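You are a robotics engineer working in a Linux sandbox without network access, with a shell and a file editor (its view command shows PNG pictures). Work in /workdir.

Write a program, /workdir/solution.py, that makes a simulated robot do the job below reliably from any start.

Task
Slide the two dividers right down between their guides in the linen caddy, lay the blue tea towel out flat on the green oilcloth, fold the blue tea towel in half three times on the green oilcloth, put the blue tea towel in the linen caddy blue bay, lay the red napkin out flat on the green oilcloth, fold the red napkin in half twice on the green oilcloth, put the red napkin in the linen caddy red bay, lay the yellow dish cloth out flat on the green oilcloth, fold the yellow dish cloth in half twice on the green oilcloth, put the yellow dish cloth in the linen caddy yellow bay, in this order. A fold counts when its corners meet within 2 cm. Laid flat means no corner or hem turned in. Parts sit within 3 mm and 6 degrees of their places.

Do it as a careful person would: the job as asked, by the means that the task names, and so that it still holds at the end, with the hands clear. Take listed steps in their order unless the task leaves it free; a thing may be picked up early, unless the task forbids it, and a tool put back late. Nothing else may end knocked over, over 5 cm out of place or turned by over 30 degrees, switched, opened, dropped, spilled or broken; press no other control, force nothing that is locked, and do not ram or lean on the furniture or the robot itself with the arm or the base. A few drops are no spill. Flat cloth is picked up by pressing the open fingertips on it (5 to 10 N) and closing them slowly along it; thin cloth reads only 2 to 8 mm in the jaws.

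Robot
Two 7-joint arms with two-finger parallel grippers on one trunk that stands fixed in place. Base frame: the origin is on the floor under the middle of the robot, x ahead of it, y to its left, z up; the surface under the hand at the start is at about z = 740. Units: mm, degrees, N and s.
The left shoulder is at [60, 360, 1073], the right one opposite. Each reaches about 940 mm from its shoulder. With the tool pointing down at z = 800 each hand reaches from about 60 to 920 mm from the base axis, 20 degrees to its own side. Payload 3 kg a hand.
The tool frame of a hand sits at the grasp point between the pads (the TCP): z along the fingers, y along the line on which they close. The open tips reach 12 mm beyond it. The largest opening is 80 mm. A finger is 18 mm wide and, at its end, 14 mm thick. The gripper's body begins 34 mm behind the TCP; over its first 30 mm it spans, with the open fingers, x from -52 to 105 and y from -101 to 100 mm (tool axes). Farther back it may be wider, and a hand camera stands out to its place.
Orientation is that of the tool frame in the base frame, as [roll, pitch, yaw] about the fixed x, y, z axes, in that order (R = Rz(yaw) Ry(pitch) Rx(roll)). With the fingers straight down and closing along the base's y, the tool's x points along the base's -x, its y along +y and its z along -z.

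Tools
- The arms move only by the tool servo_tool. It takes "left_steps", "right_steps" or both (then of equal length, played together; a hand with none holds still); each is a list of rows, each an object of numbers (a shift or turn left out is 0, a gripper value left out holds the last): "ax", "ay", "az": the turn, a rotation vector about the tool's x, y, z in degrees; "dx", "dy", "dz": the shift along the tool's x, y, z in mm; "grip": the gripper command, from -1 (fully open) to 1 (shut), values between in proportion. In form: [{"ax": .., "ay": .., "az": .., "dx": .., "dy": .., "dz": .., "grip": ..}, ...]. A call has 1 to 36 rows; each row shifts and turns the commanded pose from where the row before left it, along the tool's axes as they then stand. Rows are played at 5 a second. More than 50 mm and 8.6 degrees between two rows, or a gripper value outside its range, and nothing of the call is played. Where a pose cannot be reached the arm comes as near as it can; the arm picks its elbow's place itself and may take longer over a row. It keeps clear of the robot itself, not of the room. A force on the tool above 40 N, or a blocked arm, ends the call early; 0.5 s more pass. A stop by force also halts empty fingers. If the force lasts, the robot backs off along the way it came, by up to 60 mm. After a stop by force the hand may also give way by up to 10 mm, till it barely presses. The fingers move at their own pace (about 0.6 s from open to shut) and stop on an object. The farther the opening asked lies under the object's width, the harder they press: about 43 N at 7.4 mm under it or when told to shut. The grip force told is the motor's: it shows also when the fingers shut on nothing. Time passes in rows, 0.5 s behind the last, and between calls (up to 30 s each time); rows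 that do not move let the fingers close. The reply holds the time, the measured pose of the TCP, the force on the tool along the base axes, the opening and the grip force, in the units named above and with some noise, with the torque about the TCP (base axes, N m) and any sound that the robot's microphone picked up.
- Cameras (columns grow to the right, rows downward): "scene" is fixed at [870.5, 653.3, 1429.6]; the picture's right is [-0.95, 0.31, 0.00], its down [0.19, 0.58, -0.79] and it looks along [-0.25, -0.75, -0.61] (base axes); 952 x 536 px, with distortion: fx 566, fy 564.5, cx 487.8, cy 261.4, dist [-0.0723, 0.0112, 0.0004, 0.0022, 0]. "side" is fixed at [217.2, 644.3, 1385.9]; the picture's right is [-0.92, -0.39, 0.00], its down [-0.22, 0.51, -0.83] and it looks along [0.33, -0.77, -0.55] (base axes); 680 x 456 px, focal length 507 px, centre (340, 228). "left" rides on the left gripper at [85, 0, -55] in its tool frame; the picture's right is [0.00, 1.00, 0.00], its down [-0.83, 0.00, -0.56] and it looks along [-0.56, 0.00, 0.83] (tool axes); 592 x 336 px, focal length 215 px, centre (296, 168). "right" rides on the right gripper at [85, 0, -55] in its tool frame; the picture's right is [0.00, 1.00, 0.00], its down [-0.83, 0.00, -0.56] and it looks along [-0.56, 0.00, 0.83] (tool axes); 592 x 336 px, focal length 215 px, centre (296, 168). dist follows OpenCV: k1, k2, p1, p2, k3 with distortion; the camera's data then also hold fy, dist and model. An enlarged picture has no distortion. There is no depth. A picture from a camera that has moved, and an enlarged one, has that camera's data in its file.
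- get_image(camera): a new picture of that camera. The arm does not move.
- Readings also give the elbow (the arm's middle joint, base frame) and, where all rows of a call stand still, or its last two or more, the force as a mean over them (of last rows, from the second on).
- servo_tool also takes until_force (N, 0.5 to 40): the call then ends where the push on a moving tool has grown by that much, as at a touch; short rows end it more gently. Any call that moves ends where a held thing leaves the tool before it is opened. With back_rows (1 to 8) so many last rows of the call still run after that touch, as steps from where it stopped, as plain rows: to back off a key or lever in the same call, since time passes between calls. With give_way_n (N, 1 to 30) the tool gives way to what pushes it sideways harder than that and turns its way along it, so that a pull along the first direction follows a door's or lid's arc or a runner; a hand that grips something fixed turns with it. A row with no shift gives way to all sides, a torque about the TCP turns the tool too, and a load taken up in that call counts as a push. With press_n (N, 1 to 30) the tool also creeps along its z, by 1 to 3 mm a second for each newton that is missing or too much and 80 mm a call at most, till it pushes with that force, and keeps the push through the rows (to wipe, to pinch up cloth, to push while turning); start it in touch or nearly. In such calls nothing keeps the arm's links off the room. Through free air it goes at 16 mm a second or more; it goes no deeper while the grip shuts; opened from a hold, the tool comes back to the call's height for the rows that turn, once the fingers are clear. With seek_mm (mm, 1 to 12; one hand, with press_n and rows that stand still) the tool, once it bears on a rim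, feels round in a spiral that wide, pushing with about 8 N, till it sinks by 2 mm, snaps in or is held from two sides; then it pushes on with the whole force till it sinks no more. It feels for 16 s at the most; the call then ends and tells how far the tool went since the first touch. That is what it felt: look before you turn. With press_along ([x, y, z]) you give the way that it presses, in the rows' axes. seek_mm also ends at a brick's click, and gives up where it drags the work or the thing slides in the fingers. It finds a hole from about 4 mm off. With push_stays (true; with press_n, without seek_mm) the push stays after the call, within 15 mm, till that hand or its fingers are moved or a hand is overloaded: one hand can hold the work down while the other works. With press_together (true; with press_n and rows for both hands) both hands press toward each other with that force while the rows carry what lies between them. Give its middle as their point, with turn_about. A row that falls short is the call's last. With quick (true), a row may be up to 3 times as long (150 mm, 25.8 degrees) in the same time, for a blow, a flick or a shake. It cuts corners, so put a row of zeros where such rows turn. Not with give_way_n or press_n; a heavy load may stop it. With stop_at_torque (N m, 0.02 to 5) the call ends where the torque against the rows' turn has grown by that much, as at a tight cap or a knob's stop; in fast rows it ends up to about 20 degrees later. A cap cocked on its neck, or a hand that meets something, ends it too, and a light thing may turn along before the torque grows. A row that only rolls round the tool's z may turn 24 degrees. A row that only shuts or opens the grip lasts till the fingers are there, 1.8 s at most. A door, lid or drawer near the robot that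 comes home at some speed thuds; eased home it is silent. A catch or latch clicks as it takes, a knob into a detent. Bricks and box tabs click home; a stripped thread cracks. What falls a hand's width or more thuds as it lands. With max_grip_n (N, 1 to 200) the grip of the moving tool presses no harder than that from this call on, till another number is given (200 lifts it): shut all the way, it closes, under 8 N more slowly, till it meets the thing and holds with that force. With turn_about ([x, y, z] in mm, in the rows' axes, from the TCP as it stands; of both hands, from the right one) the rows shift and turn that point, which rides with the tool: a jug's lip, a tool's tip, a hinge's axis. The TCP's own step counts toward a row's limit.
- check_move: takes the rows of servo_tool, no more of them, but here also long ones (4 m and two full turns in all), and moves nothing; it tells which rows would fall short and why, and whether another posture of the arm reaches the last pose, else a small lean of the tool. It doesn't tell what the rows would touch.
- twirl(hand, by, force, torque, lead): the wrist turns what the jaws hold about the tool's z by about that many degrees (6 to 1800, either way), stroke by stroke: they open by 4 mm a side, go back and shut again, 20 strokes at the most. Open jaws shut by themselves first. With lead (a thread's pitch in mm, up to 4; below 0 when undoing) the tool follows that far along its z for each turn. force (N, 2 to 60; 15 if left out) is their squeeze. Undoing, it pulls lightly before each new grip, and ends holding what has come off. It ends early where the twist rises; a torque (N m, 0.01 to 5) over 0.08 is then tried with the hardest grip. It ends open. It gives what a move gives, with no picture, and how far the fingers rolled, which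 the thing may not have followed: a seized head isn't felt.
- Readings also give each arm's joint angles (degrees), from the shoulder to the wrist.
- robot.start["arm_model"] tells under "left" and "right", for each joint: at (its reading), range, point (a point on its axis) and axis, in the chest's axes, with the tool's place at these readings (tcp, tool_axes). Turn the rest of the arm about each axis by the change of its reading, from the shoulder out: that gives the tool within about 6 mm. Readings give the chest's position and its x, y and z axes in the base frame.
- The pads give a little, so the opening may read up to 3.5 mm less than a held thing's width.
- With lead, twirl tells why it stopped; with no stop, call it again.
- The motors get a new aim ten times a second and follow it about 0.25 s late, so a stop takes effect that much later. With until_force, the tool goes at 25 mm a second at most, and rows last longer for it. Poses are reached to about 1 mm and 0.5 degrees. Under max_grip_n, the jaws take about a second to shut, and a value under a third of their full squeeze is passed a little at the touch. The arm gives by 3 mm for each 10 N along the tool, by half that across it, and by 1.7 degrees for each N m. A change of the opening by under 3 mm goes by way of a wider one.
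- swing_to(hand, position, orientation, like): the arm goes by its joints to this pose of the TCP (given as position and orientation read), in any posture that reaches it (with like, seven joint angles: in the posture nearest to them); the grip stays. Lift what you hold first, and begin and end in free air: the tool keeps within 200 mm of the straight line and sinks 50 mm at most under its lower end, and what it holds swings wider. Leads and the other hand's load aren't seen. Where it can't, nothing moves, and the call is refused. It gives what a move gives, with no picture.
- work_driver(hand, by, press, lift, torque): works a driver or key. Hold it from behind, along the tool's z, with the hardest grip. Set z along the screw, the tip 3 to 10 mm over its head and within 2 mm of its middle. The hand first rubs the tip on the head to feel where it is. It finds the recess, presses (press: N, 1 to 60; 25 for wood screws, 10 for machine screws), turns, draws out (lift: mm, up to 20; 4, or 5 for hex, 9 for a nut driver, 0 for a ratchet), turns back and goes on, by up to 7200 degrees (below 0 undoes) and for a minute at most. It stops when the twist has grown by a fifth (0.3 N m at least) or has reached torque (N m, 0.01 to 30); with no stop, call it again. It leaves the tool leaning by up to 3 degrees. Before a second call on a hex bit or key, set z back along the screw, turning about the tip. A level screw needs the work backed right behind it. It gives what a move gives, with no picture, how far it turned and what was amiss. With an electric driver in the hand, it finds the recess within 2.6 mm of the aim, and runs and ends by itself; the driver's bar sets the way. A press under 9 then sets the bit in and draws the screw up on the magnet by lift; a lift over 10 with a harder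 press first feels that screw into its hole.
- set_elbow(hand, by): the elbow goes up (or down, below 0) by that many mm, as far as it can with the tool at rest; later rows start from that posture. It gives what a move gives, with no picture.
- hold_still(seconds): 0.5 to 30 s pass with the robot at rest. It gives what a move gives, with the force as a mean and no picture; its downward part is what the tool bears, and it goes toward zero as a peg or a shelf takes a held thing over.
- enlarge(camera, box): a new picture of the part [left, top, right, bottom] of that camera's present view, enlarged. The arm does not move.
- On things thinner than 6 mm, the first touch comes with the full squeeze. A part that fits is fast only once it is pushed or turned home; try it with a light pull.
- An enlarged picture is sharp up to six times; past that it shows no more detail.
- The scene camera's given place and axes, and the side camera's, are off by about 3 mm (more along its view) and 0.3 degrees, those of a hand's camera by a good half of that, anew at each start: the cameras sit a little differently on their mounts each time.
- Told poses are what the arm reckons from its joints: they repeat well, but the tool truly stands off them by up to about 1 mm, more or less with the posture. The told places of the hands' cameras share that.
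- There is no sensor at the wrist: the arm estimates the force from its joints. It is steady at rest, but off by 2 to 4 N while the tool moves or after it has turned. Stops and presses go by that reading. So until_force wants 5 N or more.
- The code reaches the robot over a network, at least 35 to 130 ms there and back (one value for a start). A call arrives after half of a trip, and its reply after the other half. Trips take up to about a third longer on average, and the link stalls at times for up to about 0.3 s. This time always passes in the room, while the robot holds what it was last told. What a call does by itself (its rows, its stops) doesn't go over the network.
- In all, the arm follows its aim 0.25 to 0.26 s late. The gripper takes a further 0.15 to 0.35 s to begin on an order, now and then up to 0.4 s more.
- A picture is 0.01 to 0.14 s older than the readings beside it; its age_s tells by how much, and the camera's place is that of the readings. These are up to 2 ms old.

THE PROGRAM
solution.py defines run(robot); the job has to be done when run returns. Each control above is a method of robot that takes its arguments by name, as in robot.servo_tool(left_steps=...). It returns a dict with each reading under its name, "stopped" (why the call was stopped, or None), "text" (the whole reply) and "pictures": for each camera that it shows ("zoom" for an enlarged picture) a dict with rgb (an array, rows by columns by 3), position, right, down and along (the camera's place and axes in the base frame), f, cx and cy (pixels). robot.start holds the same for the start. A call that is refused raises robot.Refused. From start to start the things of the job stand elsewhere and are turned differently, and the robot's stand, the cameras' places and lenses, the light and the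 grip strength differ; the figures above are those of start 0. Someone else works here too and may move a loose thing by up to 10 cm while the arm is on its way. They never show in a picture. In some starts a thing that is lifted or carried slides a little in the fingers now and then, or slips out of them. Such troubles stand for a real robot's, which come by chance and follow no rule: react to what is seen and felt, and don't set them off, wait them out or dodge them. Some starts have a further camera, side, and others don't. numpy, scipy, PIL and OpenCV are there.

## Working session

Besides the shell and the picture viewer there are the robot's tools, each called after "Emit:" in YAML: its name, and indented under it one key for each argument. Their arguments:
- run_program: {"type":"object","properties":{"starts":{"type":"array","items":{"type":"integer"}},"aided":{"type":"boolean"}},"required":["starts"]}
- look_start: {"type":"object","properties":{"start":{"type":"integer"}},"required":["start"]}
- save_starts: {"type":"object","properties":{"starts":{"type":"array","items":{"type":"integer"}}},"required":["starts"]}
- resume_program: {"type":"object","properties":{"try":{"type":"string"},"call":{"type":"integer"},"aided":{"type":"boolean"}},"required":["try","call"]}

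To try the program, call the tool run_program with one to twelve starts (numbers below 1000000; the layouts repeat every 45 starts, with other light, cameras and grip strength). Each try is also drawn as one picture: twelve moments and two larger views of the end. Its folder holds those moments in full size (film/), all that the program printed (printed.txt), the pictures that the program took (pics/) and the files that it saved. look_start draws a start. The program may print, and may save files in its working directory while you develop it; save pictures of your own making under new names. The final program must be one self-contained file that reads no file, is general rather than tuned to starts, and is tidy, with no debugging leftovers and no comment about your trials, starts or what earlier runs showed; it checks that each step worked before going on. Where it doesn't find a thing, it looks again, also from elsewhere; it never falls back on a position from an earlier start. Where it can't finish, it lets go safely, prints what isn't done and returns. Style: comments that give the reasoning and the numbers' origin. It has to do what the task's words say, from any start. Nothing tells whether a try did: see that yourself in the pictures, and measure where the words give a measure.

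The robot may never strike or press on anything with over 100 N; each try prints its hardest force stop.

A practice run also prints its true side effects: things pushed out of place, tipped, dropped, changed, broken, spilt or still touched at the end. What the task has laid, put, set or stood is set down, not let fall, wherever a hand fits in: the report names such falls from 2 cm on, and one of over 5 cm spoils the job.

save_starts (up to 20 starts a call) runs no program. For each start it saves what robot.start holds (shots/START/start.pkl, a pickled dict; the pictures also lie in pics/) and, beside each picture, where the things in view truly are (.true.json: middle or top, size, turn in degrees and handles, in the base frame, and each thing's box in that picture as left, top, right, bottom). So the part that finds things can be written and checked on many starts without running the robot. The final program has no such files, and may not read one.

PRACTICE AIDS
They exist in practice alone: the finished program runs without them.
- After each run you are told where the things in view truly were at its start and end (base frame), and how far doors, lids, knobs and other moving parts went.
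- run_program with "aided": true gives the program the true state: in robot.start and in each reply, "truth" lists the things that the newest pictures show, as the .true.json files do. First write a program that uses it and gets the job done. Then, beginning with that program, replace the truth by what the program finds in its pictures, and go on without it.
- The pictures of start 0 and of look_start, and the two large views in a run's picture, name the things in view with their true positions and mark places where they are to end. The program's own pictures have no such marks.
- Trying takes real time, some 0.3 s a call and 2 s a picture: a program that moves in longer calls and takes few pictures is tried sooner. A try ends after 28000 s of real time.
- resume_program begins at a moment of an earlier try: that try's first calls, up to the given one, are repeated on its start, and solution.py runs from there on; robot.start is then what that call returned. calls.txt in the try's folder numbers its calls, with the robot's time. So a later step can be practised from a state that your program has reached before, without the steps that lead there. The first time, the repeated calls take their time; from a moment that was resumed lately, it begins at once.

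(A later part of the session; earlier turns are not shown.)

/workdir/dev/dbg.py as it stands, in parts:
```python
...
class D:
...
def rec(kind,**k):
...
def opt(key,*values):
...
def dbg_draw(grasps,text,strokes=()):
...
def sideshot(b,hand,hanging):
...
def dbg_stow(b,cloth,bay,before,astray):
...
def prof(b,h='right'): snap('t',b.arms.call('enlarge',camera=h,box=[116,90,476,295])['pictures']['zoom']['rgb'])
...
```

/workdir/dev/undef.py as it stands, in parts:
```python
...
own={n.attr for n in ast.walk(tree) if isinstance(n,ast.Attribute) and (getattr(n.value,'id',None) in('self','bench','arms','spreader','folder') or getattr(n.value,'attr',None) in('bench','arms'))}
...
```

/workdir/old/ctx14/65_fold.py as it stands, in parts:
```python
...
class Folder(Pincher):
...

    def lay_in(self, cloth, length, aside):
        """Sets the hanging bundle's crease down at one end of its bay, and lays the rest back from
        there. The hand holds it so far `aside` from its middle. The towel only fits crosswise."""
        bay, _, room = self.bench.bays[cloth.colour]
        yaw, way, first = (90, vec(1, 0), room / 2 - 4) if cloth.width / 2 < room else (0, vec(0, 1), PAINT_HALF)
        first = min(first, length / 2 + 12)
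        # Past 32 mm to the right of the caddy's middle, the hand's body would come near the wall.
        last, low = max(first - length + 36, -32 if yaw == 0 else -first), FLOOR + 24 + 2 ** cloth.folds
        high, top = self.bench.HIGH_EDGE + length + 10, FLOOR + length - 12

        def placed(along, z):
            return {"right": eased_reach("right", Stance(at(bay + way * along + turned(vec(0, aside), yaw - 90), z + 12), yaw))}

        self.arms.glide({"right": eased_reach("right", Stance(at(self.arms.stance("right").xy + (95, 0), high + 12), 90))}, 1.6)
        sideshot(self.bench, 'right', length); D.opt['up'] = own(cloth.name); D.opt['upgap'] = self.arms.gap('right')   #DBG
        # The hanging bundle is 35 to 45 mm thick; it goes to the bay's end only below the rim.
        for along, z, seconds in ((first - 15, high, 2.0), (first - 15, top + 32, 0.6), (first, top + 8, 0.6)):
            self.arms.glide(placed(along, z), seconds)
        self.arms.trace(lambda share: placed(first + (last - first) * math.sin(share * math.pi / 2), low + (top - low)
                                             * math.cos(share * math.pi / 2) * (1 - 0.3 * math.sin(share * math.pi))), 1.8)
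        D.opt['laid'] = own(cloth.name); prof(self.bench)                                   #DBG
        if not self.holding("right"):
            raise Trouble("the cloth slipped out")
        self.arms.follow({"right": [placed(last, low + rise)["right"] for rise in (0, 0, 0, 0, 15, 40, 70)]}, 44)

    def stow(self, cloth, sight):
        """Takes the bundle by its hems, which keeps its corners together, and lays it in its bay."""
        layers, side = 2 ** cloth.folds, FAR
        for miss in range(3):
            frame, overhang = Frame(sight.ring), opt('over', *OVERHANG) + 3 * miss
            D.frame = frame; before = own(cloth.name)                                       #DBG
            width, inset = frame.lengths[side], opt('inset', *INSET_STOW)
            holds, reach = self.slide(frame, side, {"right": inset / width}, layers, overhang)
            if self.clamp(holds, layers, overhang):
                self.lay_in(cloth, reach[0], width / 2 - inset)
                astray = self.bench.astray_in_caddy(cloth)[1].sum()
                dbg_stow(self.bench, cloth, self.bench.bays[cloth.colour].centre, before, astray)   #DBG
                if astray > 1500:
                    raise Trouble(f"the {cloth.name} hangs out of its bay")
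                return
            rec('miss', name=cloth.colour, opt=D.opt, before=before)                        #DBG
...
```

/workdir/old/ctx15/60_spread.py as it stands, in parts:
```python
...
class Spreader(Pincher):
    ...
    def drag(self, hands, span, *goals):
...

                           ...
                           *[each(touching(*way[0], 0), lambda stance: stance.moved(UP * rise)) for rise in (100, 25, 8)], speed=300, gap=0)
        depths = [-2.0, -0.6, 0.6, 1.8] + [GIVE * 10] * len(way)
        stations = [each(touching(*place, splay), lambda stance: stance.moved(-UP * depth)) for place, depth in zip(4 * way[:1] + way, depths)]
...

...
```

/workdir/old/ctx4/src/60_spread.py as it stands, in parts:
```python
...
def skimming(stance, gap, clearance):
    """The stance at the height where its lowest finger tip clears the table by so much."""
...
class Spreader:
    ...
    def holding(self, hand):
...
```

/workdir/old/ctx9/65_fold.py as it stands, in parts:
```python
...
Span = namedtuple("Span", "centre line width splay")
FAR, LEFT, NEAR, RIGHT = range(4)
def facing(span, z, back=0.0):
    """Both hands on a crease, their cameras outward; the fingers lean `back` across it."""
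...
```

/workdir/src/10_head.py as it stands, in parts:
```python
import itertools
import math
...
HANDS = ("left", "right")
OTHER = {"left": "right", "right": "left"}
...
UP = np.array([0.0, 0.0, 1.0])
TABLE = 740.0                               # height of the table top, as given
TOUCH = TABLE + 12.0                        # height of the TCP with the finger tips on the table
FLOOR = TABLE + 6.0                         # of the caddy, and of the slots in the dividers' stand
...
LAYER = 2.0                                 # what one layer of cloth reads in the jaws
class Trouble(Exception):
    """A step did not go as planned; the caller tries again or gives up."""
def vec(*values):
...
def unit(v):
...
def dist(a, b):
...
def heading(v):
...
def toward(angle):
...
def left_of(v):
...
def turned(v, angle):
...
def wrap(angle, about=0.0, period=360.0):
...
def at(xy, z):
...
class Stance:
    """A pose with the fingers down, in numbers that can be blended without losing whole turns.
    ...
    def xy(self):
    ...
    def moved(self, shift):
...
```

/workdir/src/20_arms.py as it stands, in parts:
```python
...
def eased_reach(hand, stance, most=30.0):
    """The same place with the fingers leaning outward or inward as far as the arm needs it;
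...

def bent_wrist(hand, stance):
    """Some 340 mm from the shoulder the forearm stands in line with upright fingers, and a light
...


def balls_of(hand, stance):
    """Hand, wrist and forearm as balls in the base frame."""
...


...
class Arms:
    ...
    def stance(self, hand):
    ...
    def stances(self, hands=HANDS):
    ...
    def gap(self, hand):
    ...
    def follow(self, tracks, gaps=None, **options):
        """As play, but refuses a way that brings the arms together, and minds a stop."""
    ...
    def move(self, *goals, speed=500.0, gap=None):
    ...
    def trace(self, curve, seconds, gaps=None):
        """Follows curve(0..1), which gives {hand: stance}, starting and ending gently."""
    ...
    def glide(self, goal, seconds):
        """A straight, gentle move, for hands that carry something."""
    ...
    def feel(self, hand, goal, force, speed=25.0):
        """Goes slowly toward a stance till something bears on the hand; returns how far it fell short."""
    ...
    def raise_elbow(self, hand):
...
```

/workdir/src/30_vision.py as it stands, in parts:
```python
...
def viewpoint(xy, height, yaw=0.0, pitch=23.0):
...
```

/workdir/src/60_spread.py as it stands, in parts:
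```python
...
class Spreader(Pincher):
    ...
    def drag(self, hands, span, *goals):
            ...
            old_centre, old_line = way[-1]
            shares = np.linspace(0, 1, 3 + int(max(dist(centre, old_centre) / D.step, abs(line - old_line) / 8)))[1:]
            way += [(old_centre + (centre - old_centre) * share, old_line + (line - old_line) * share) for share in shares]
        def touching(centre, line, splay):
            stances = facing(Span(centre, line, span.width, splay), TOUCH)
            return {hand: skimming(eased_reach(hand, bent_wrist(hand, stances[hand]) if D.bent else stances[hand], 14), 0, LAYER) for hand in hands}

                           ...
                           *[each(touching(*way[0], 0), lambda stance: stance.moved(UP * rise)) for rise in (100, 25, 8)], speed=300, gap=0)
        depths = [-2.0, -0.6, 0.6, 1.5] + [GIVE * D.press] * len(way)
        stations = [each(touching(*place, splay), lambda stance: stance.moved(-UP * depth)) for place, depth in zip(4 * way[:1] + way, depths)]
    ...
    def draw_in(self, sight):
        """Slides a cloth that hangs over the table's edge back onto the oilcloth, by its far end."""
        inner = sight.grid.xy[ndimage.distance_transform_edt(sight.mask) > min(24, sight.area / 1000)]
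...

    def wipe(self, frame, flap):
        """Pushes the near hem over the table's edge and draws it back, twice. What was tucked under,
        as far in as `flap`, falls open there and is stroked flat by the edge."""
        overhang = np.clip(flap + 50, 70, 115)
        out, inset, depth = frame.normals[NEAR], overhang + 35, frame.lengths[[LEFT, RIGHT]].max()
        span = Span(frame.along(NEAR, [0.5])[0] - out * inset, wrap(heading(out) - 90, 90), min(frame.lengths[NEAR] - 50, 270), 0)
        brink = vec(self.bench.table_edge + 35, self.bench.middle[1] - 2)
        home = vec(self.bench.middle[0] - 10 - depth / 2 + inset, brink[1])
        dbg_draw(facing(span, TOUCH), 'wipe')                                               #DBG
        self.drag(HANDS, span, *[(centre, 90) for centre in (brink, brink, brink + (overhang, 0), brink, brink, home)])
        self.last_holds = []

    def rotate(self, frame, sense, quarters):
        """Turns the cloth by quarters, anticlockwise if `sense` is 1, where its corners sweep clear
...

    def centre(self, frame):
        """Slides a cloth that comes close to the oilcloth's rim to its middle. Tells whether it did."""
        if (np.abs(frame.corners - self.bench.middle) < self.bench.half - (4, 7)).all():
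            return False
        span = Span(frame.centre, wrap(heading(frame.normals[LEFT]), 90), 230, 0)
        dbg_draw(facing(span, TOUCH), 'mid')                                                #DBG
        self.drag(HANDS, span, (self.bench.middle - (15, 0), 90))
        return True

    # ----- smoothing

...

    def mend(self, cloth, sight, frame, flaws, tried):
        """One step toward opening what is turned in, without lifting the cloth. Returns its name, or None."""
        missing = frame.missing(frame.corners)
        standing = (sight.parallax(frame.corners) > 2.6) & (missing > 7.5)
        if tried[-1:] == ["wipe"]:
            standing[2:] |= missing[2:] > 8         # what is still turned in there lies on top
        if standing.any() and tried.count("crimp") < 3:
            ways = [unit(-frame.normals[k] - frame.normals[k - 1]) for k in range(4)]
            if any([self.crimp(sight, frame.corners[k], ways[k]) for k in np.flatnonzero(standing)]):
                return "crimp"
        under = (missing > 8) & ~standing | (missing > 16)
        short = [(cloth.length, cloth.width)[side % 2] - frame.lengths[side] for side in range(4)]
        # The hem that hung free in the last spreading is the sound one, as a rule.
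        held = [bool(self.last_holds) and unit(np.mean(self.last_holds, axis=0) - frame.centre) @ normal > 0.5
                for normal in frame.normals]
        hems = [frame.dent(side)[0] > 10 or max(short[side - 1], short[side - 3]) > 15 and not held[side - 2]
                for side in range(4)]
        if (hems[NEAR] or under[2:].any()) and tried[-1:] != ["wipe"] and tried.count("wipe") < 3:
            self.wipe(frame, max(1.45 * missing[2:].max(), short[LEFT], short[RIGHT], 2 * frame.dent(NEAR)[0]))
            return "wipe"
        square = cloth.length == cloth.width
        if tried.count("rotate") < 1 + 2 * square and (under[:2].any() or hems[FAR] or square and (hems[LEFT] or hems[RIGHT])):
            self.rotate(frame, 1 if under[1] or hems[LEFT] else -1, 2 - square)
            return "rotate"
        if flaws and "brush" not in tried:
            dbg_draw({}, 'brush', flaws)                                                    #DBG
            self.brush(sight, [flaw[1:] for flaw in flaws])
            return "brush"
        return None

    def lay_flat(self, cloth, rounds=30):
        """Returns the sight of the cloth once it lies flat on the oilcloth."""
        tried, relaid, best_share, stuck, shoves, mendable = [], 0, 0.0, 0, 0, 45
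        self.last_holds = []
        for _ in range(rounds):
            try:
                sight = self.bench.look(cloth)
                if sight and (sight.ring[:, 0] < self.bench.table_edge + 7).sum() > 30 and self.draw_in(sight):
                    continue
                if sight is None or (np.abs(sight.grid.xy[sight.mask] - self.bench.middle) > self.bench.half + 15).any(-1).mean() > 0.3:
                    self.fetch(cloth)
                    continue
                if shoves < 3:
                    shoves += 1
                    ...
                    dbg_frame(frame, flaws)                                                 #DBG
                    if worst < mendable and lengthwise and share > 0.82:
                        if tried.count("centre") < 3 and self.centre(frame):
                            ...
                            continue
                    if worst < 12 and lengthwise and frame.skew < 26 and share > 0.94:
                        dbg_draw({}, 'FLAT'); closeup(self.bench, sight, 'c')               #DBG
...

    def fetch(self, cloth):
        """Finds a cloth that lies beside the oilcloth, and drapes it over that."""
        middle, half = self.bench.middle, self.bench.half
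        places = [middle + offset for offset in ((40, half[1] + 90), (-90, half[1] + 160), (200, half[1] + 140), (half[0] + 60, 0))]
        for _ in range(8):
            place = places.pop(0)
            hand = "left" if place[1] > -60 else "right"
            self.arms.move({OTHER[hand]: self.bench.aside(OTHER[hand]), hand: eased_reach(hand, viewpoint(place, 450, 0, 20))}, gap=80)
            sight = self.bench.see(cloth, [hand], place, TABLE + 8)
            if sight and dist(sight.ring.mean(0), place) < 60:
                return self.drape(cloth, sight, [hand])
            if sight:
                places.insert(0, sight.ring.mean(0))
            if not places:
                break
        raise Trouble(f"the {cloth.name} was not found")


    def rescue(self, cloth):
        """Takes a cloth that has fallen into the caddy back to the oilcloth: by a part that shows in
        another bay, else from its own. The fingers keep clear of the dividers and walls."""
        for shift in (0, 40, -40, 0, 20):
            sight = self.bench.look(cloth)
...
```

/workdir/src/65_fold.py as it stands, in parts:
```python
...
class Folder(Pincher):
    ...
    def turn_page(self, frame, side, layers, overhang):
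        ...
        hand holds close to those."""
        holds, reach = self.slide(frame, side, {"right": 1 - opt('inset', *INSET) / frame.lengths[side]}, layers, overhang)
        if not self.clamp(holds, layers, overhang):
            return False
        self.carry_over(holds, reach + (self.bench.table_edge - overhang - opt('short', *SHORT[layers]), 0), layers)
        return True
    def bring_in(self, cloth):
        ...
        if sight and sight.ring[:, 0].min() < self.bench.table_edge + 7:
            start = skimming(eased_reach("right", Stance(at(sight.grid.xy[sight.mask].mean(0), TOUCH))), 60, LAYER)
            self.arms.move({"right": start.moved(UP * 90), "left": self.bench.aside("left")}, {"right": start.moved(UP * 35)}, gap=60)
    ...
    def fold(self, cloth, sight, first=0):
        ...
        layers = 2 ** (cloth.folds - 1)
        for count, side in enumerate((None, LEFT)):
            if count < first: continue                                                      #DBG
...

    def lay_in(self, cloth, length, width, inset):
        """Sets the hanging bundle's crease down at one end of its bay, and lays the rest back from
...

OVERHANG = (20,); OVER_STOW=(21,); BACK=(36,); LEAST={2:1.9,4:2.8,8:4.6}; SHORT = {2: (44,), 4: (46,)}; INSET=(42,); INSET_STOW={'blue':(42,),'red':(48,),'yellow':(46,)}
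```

View /workdir/view/a.png

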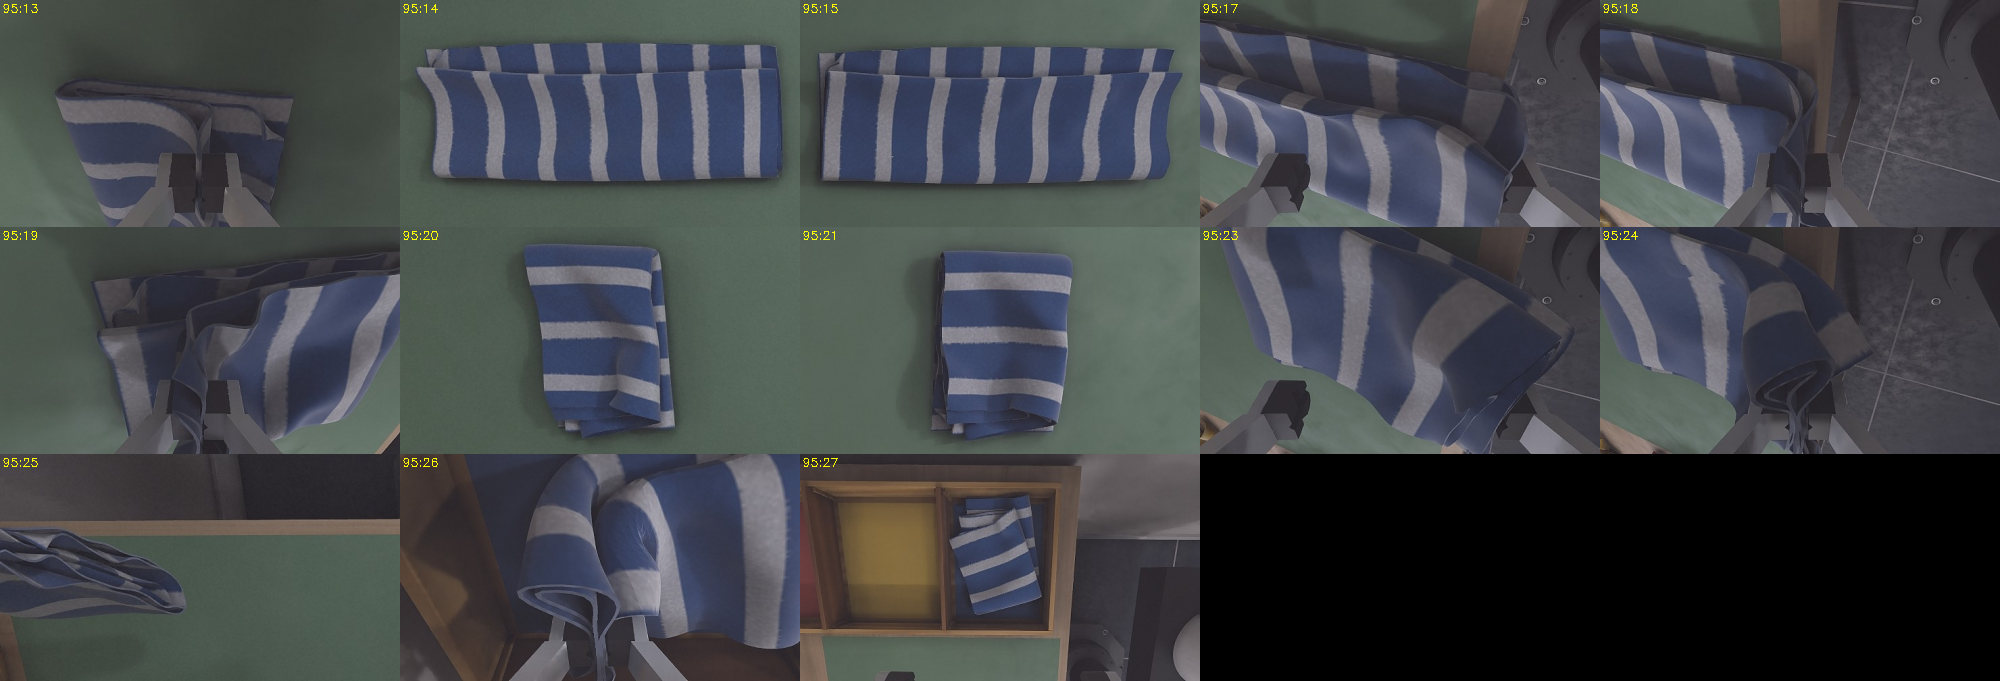

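```bash
cd /workdir; python3 - <<'E'
p='/workdir/src/20_arms.py'; s=open(p).read()
s=s[:s.index("def bent_wrist")]+s[s.index("def balls_of("):]
open(p,'w').write(s)

p='/workdir/src/60_spread.py'; s=open(p).read()
s=s.replace("/ D.step,","/ 24,").replace("GIVE * D.press","GIVE * 10").replace("bent_wrist(hand, stances[hand]) if D.bent else stances[hand], 14)","stances[hand], 14)")
old=s[s.index("    def wipe("):s.index("    def rotate(")]
new='''    def wipe(self, frame, flap):
        """Pushes the near hem over the table's edge, by a third of the cloth at most. What was tucked
        under, as far in as `flap`, falls open there, and the edge strokes it flat as it is drawn in."""
        overhang = np.clip(flap + 50, 70, frame.lengths.min() / 3)
        out = frame.normals[NEAR]
        span = Span(frame.along(NEAR, [0.5])[0] - out * (overhang + 35), wrap(heading(out) - 90, 90),
                    min(frame.lengths[NEAR] - 50, 270), 0)
        dbg_draw(facing(span, TOUCH), 'wipe')                                               #DBG
        self.last_holds = []
        self.drag(HANDS, span, (vec(self.bench.table_edge + 35, self.bench.middle[1] - 2), 90))

'''
s=s.replace(old,new)
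s=s.replace('''        """Slides a cloth that hangs over the table's edge back onto the oilcloth, by its far end."""''','''        """Slides a cloth that hangs over the table's edge back onto the oilcloth. It is drawn by its far
        end, because fingers that push outward from close to their shoulder dig in and jam."""''')
old=s[s.index("    def centre(self, frame):"):s.index("    # ----- smoothing")]
new='''    def centre(self, frame):
        """Slides the cloth to the oilcloth's middle, with the fingers on the half that leads."""
        goal = self.bench.middle - (15, 0)
        lead = frame.normals[FAR] * np.clip(goal[0] - frame.centre[0], -40, 70)
        span = Span(frame.centre + lead, wrap(heading(frame.normals[LEFT]), 90), 220, 0)
        dbg_draw(facing(span, TOUCH), 'mid')                                                #DBG
        self.drag(HANDS, span, (goal + turned(lead, 90 - span.line), 90))

'''
s=s.replace(old,new)
old=s[s.index("    def mend("):s.index("    def lay_flat(")]
new='''    def mend(self, cloth, sight, frame, flaws, tried):
        """One step toward opening what is turned in, without lifting the cloth. It is noted in `tried`,
        whether it comes off or not. Tells whether there was a step left to try."""
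        def due(step, most):
            if tried.count(step) < most:
                tried.append(step)
                return True
            return False

        if (np.abs(frame.corners - self.bench.middle) > self.bench.half - (4, 7)).any() and due("centre", 3):
            self.centre(frame)
            return True
        wiped = [step for step in tried if step != "centre"][-1:] == ["wipe"]
        missing = frame.missing(frame.corners)
        standing = (sight.parallax(frame.corners) > 2.6) & (missing > 7.5)
        if wiped:
            standing[2:] |= missing[2:] > 8         # what is still turned in there lies on top
        if standing.any() and due("crimp", 3):
            ways = [unit(-frame.normals[k] - frame.normals[k - 1]) for k in range(4)]
            if any([self.crimp(sight, frame.corners[k], ways[k]) for k in np.flatnonzero(standing)]):
                return True
        under = (missing > 8) & ~standing | (missing > 16)
        short = [(cloth.length, cloth.width)[side % 2] - frame.lengths[side] for side in range(4)]
        # The hem that hung free in the last spreading is the sound one, as a rule.
        held = [bool(self.last_holds) and unit(np.mean(self.last_holds, axis=0) - frame.centre) @ normal > 0.5
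                for normal in frame.normals]
        hems = [frame.dent(side)[0] > 10 or max(short[side - 1], short[side - 3]) > 15 and not held[side - 2]
                for side in range(4)]
        square = cloth.length == cloth.width
        if (hems[NEAR] or under[2:].any()) and not wiped and due("wipe", 2):
            self.wipe(frame, max(1.45 * missing[2:].max(), short[LEFT], short[RIGHT], 2 * frame.dent(NEAR)[0]))
        elif ((under[:2].any() or hems[FAR] or square and (hems[LEFT] or hems[RIGHT]))
              and tried.count("wipe") < 2 and due("rotate", 1 + square)):
            self.rotate(frame, 1 if under[1] or hems[LEFT] else -1, 2 - square)
        elif flaws and due("brush", 1):
            dbg_draw({}, 'brush', flaws)                                                    #DBG
            self.brush(sight, [flaw[1:] for flaw in flaws])
        else:
            return False
        return True

'''
s=s.replace(old,new)
old=s[s.index("                    if worst < mendable and lengthwise and share > 0.82:"):s.index("                    if worst < 12 and lengthwise")]
s=s.replace(old,'''                    if worst < mendable and lengthwise and share > 0.82 and self.mend(cloth, sight, frame, flaws, tried):
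                        continue
''')
old=s[s.index("    def fetch(self, cloth):"):s.index("    def rescue(")]
new='''    def fetch(self, cloth):
        """Finds a cloth that lies beside the oilcloth, and drapes it over that. Tells whether it was found."""
        middle, half = self.bench.middle, self.bench.half
        places = [middle + offset for offset in ((40, half[1] + 90), (-90, half[1] + 160), (200, half[1] + 140), (half[0] + 40, 0))]
        for _ in range(8):
            place = places.pop(0)
            hand = "left" if place[1] > 0 else "right"
            self.arms.move({OTHER[hand]: self.bench.aside(OTHER[hand])}, gap=80)
            # A hand that falls short of its lookout still sees the place from there.
            with contextlib.suppress(Trouble):
                self.arms.move({hand: eased_reach(hand, viewpoint(place, 450, 0, 20))}, gap=80)
            sight = self.bench.see(cloth, [hand], place, TABLE + 8)
            if sight and dist(sight.ring.mean(0), place) < 60:
                self.drape(cloth, sight, [hand])
                return True
            if sight:
                places.insert(0, sight.ring.mean(0))
            if not places:
                break
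        return False

'''
s=s.replace(old,new)
s=s.replace('''                    self.fetch(cloth)
                    continue
''','''                    if not self.fetch(cloth):
                        lost += 1
                        if lost > 2:
                            break
                        self.rescue(cloth, lost > 1)
                    continue
''').replace("tried, relaid, best_share, stuck, shoves, mendable = [], 0, 0.0, 0, 0, 45","tried, relaid, best_share, stuck, shoves, lost, mendable = [], 0, 0.0, 0, 0, 0, 45")
s=s.replace('''                        lost += 1
                        if lost > 2:
                            break
                        self.rescue(cloth, lost > 1)
''','''                        lost += 1
                        if lost > 2:
                            break
                        if self.bench.astray_in_caddy(cloth)[1].sum() > 1500:
                            self.rescue(cloth)
''')
open(p,'w').write(s)
p='/workdir/src/10_head.py'; s=open(p).read(); s=s.replace("import itertools","import contextlib\nimport itertools"); open(p,'w').write(s)

p='/workdir/src/65_fold.py'; s=open(p).read()
s=s.replace('''{"right": 1 - opt('inset', *INSET) / frame.lengths[side]}''','''{"right": opt('inset', *INSET) / frame.lengths[side]}''')
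s=s.replace("- opt('short', *SHORT[layers]), 0), layers)","- opt('short', *SHORT[layers]), opt('aside', *ASIDE)), layers)")
s=s.replace("enumerate((None, LEFT))","enumerate((None, RIGHT))")
old=s[s.index("            start = skimming(eased_reach(\"right\", Stance(at(sight.grid.xy[sight.mask].mean(0), TOUCH))), 60, LAYER)"):s.index("            sight = self.bench.look(cloth)\n        if sight is None:")]
new='''            start = skimming(eased_reach("left", Stance(at(sight.grid.xy[sight.mask].mean(0), TOUCH), -90)), 50, LAYER)
            self.arms.move({"left": start.moved(UP * 90), "right": self.bench.aside("right")}, {"left": start.moved(UP * 35)}, gap=50)
            self.arms.feel("left", start, 6)
            self.arms.glide({"left": self.arms.stance("left").moved(vec(70, 0, -1.5))}, 1.0)
'''
s=s.replace(old,new)
old=s[s.index("    def lay_in("):s.index("OVERHANG = (")]
new='''    def lay_in(self, cloth, length, aside):
        """Sets the hanging bundle's crease down at the far end of its bay, and lays the rest back from
        there. The hand holds it so far `aside` from its middle."""
        bay, way, room = self.bench.bays[cloth.colour]
        first = min(room / 2 - 4, length / 2 + 20)
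        last, low = first - length + opt('last', *LAST), FLOOR + 24 + 2 ** cloth.folds
        high, top = self.bench.HIGH_EDGE + length + 10, FLOOR + length - 12

        def placed(along, z):
            return eased_reach("right", Stance(at(bay + way * along + left_of(way) * aside, z + 12), 90))

        self.arms.glide({"right": eased_reach("right", Stance(at(self.arms.stance("right").xy + (95, 0), high + 12), 90))}, 1.6)
        sideshot(self.bench, 'right', length); D.opt['up'] = own(cloth.name); D.opt['upgap'] = self.arms.gap('right')   #DBG
        # The bundle ends 68 mm over the table, so that the left camera sees it some 80 mm farther
        # right than it is. Layers that the clamp has missed hang lower and show farther left.
        hem = self.arms.stance("right").spot[1] + INSET_STOW[cloth.colour]
        sight = self.bench.see(cloth, ["left"])
        D.opt['reachdown'] = sight and sight.ring[:, 1].max() - hem                         #DBG
        if sight and sight.ring[:, 1].max() > hem - 40:
            raise Trouble("the bundle fell open")
        self.over_caddy = True
        self.arms.glide({"right": placed(first - 15, high + 10)}, 2.0)
        self.arms.raise_elbow("right")
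        # The hanging bundle is 35 to 45 mm thick; it goes to the bay's end only below the rim.
        for along, z in ((first - 15, top + 32), (first, top + 8)):
            self.arms.glide({"right": placed(along, z)}, 0.6)

        def laying(share):
            cos, sin = toward(90 * share)
            return {"right": placed(first + (last - first) * sin, low + (top - low) * cos * (1 - 0.6 * sin * cos))}

        self.arms.trace(laying, 1.8)
        D.opt['laid'] = own(cloth.name); prof(self.bench)                                   #DBG
        if not self.holding("right"):
            raise Trouble("the cloth slipped out")
        # The finger on the upper layers must not push them back as it opens.
        more = opt('sweep', *SWEEP)
        sweep = ((4, 0), (9, 0), (13, 0), (13 + more / 2, 0), (13 + more, 4), (13 + more, 20), (13 + 2 * more, 45), (13 + 2 * more, 80))
        self.arms.follow({"right": [placed(last - x, low + z) for x, z in sweep]}, [14, 24, 30, 30, 30, 30, 30, 30])

    def stow(self, cloth, sight):
        """Takes the bundle by its hems, close to the corners so as to keep those together, and lays it in its bay."""
        layers, side, inset = 2 ** cloth.folds, LEFT, INSET_STOW[cloth.colour]
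        for miss in range(3):
            frame, overhang = Frame(sight.ring), opt('over', *OVER_STOW) + 2 * miss
            D.frame = frame; before = own(cloth.name); D.opt['inset'] = inset               #DBG
            holds, reach = self.slide(frame, side, {"right": inset / frame.lengths[side]}, layers, overhang)
            if self.clamp(holds, layers, overhang):
                self.lay_in(cloth, reach[0], frame.lengths[side] / 2 - inset)
                astray = self.bench.astray_in_caddy(cloth)[1].sum()
                dbg_stow(self.bench, cloth, self.bench.bays[cloth.colour].centre, before, astray)   #DBG
                if astray > 1500:
                    raise Trouble(f"the {cloth.name} hangs out of its bay")
                return
            rec('miss', name=cloth.colour, opt=D.opt, before=before)                        #DBG
            sight, side = self.bring_in(cloth), NEAR
        raise Trouble(f"the {cloth.name} could not be taken by all its layers")

'''
s=s.replace(old,new)
s=s[:s.index("OVERHANG = (")]+"OVERHANG = (20,); OVER_STOW=(21,); BACK=(24,); ASIDE=(6,); LAST=(38,); SWEEP=(8,); LEAST={2:1.9,4:2.8,8:4.6}; SHORT = {2: (44,), 4: (40,)}; INSET=(42,); INSET_STOW={'blue':52,'red':48,'yellow':46}\n"
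open(p,'w').write(s)
E
cat > /tmp/b.py <<'E'
O=(521,-140)
def body(b,a,sp,fo):
    cloth=CLOTHS[0]; b.stand=vec(798,-167)
    s=sp.lay_flat(cloth,8)
    s=fo.fold(cloth,s,0); fo.stow(cloth,s); b.withdraw()
E
dev/bx.sh dev/e18.py /tmp/b.py; python3 dev/undef.py | tail -3
```

```text
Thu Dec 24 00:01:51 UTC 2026
unused methods ['find_oilcloth', 'fit_both']
unused globals ['Fitter', 'dbg_turned', 'one', 'put_away', 'run']
unknown attrs []
```

Emit:
resume_program:
  try: "070_start95"
  call: 115
  aided: true

```text
start 95: the program ran to its end; ended at 316 s after 83 calls; force stops 0; side effects: none; picture: runs/073_start95/film.png
truly, at the start (base frame, mm): divider middle [773.0, -162.0, 769.0], turned 78.0 degrees; divider middle [822.0, -172.0, 769.0], turned 78.0 degrees; blue tea towel middle [561.0, -103.0, 760.0], its own corners [[574.0, -227.0, 741.0], [502.0, -130.0, 741.0], [575.0, -14.0, 744.0], [609.0, -113.0, 772.0]], 25% lying open; green oilcloth top [521.0, -140.0, 740.0], turned 90.0 degrees; linen caddy blue bay top [426.0, -495.0, 746.0], turned 90.0 degrees; red napkin middle [439.0, 174.0, 757.0], its own corners [[445.0, 111.0, 741.0], [516.0, 203.0, 767.0], [466.0, 299.0, 741.0], [353.0, 126.0, 741.0]], 31% lying open; linen caddy red bay top [764.0, -495.0, 746.0], turned 90.0 degrees; yellow dish cloth middle [704.0, 177.0, 757.0], its own corners [[808.0, 184.0, 760.0], [748.0, 206.0, 743.0], [706.0, 157.0, 781.0], [686.0, 58.0, 753.0]], 26% lying open; linen caddy yellow bay top [586.0, -495.0, 746.0], turned 90.0 degrees; linen caddy middle [604.0, -495.0, 762.0], turned -90.0 degrees; green baguette pizza middle [516.0, 411.0, 761.0], turned 88.0 degrees; divider stand middle [798.0, -167.0, 750.0], turned 78.0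 degrees
truly, at the end (base frame, mm): divider middle [502.0, -494.0, 769.0], turned 90.0 degrees; divider middle [671.0, -494.0, 769.0], turned 90.0 degrees; blue tea towel middle [421.0, -492.0, 756.0], its own corners [[371.0, -428.0, 754.0], [372.0, -431.0, 752.0], [371.0, -431.0, 775.0], [365.0, -430.0, 760.0]], 14% lying open; green oilcloth top [521.0, -140.0, 740.0], turned 90.0 degrees; linen caddy blue bay top [426.0, -495.0, 746.0], turned 90.0 degrees; red napkin middle [439.0, 174.0, 757.0], its own corners [[445.0, 111.0, 741.0], [516.0, 203.0, 767.0], [466.0, 299.0, 741.0], [353.0, 126.0, 741.0]], 31% lying open; linen caddy red bay top [764.0, -495.0, 746.0], turned 90.0 degrees; yellow dish cloth middle [710.0, 217.0, 755.0], its own corners [[808.0, 183.0, 753.0], [758.0, 221.0, 743.0], [702.0, 205.0, 782.0], [669.0, 114.0, 744.0]], 26% lying open; linen caddy yellow bay top [586.0, -495.0, 746.0], turned 90.0 degrees; linen caddy middle [604.0, -495.0, 762.0], turned -90.0 degrees
```

```bash
cd /workdir; d=$(ls -d runs/073*); grep -v -E "elbow|bear|look|pinch" $d/log.txt | cut -c1-160;  python3 dev/an74.py 073; python3 dev/an71.py 073 b4 slid,shut,laid,after; python3 dev/an72.py 073; python3 dev/looks.py 073 330 "[ftsb]" 95
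```

```text
[2 t=0 r=3] act wipe [0.7 1.4 1.6 0. ] [ 2.  1. 12.  4.]
[8 t=187 r=21] act in  
[14 t=196 r=35] act crimp [0.7 1.4 1.9 0.1] [ 3.  2. 11.  3.]
[24 t=213 r=60] act FLAT [0.8 2.3 1.7 1.1] [4. 2. 6. 2.]
[26 t=213 r=61] act M [0.8 2.3 1.7 1.1] [4. 2. 6. 2.]
[43 t=254 r=138] fold 1 [1, 7, 288, 289, 294, 295] 0.26
[43 t=254 r=138] excess [ 7.7 -1.1  5.2  0.3] [2.6 2.7 4.6 4.3]
[43 t=254 r=138] act slide  [3. 3. 5. 4.]
[60 t=280 r=198] fold 4 [2, 3, 4, 6, 7, 8] 0.51
[60 t=280 r=198] excess [ 3.7 12.   1.1  3.1] [11.1 17.   4.9  4.8]
[60 t=280 r=198] act slide  [11. 17.  5.  5.]
[81 t=311 r=295] stow [2, 3, 4, 6, 7, 8] [1, 3, 3, 6, 6, 7] 0
073:95 bk 24 laid (-3,-150,1) (1,-142,11) (1,145,7) (0,146,9) after (-3,-149,1) (1,-143,11) (2,145,6) (1,146,9) L [302. 102. 299. 104.] outline x [100. 102.  -0.  -4.] top 23.0
073:95 b 4 g [4.1] ov 20 sh 40 reach [  3. 300.] L [107. 159. 105. 150.] e 3 8
     slid (-18,33,-2) (-13,31,9) (275,36,6) (277,36,9)
     shut (-15,28,24) (-4,34,30) (271,39,6) (272,39,9)
     laid (230,38,47) (241,42,47) (269,39,6) (271,40,8)
     afte (264,43,38) (271,43,23) (269,39,6) (271,40,8)
073:95 b g [6.7] 6.0 ov 21 in 52 rd -79 astr 0 spread 8 16 16 23 24 7
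      shut (-5,34,23) (-5,35,29) (-10,39,49) (5,34,55)
      after (-54,64,6) (-55,67,8) (-61,65,14) (-55,64,29)
```

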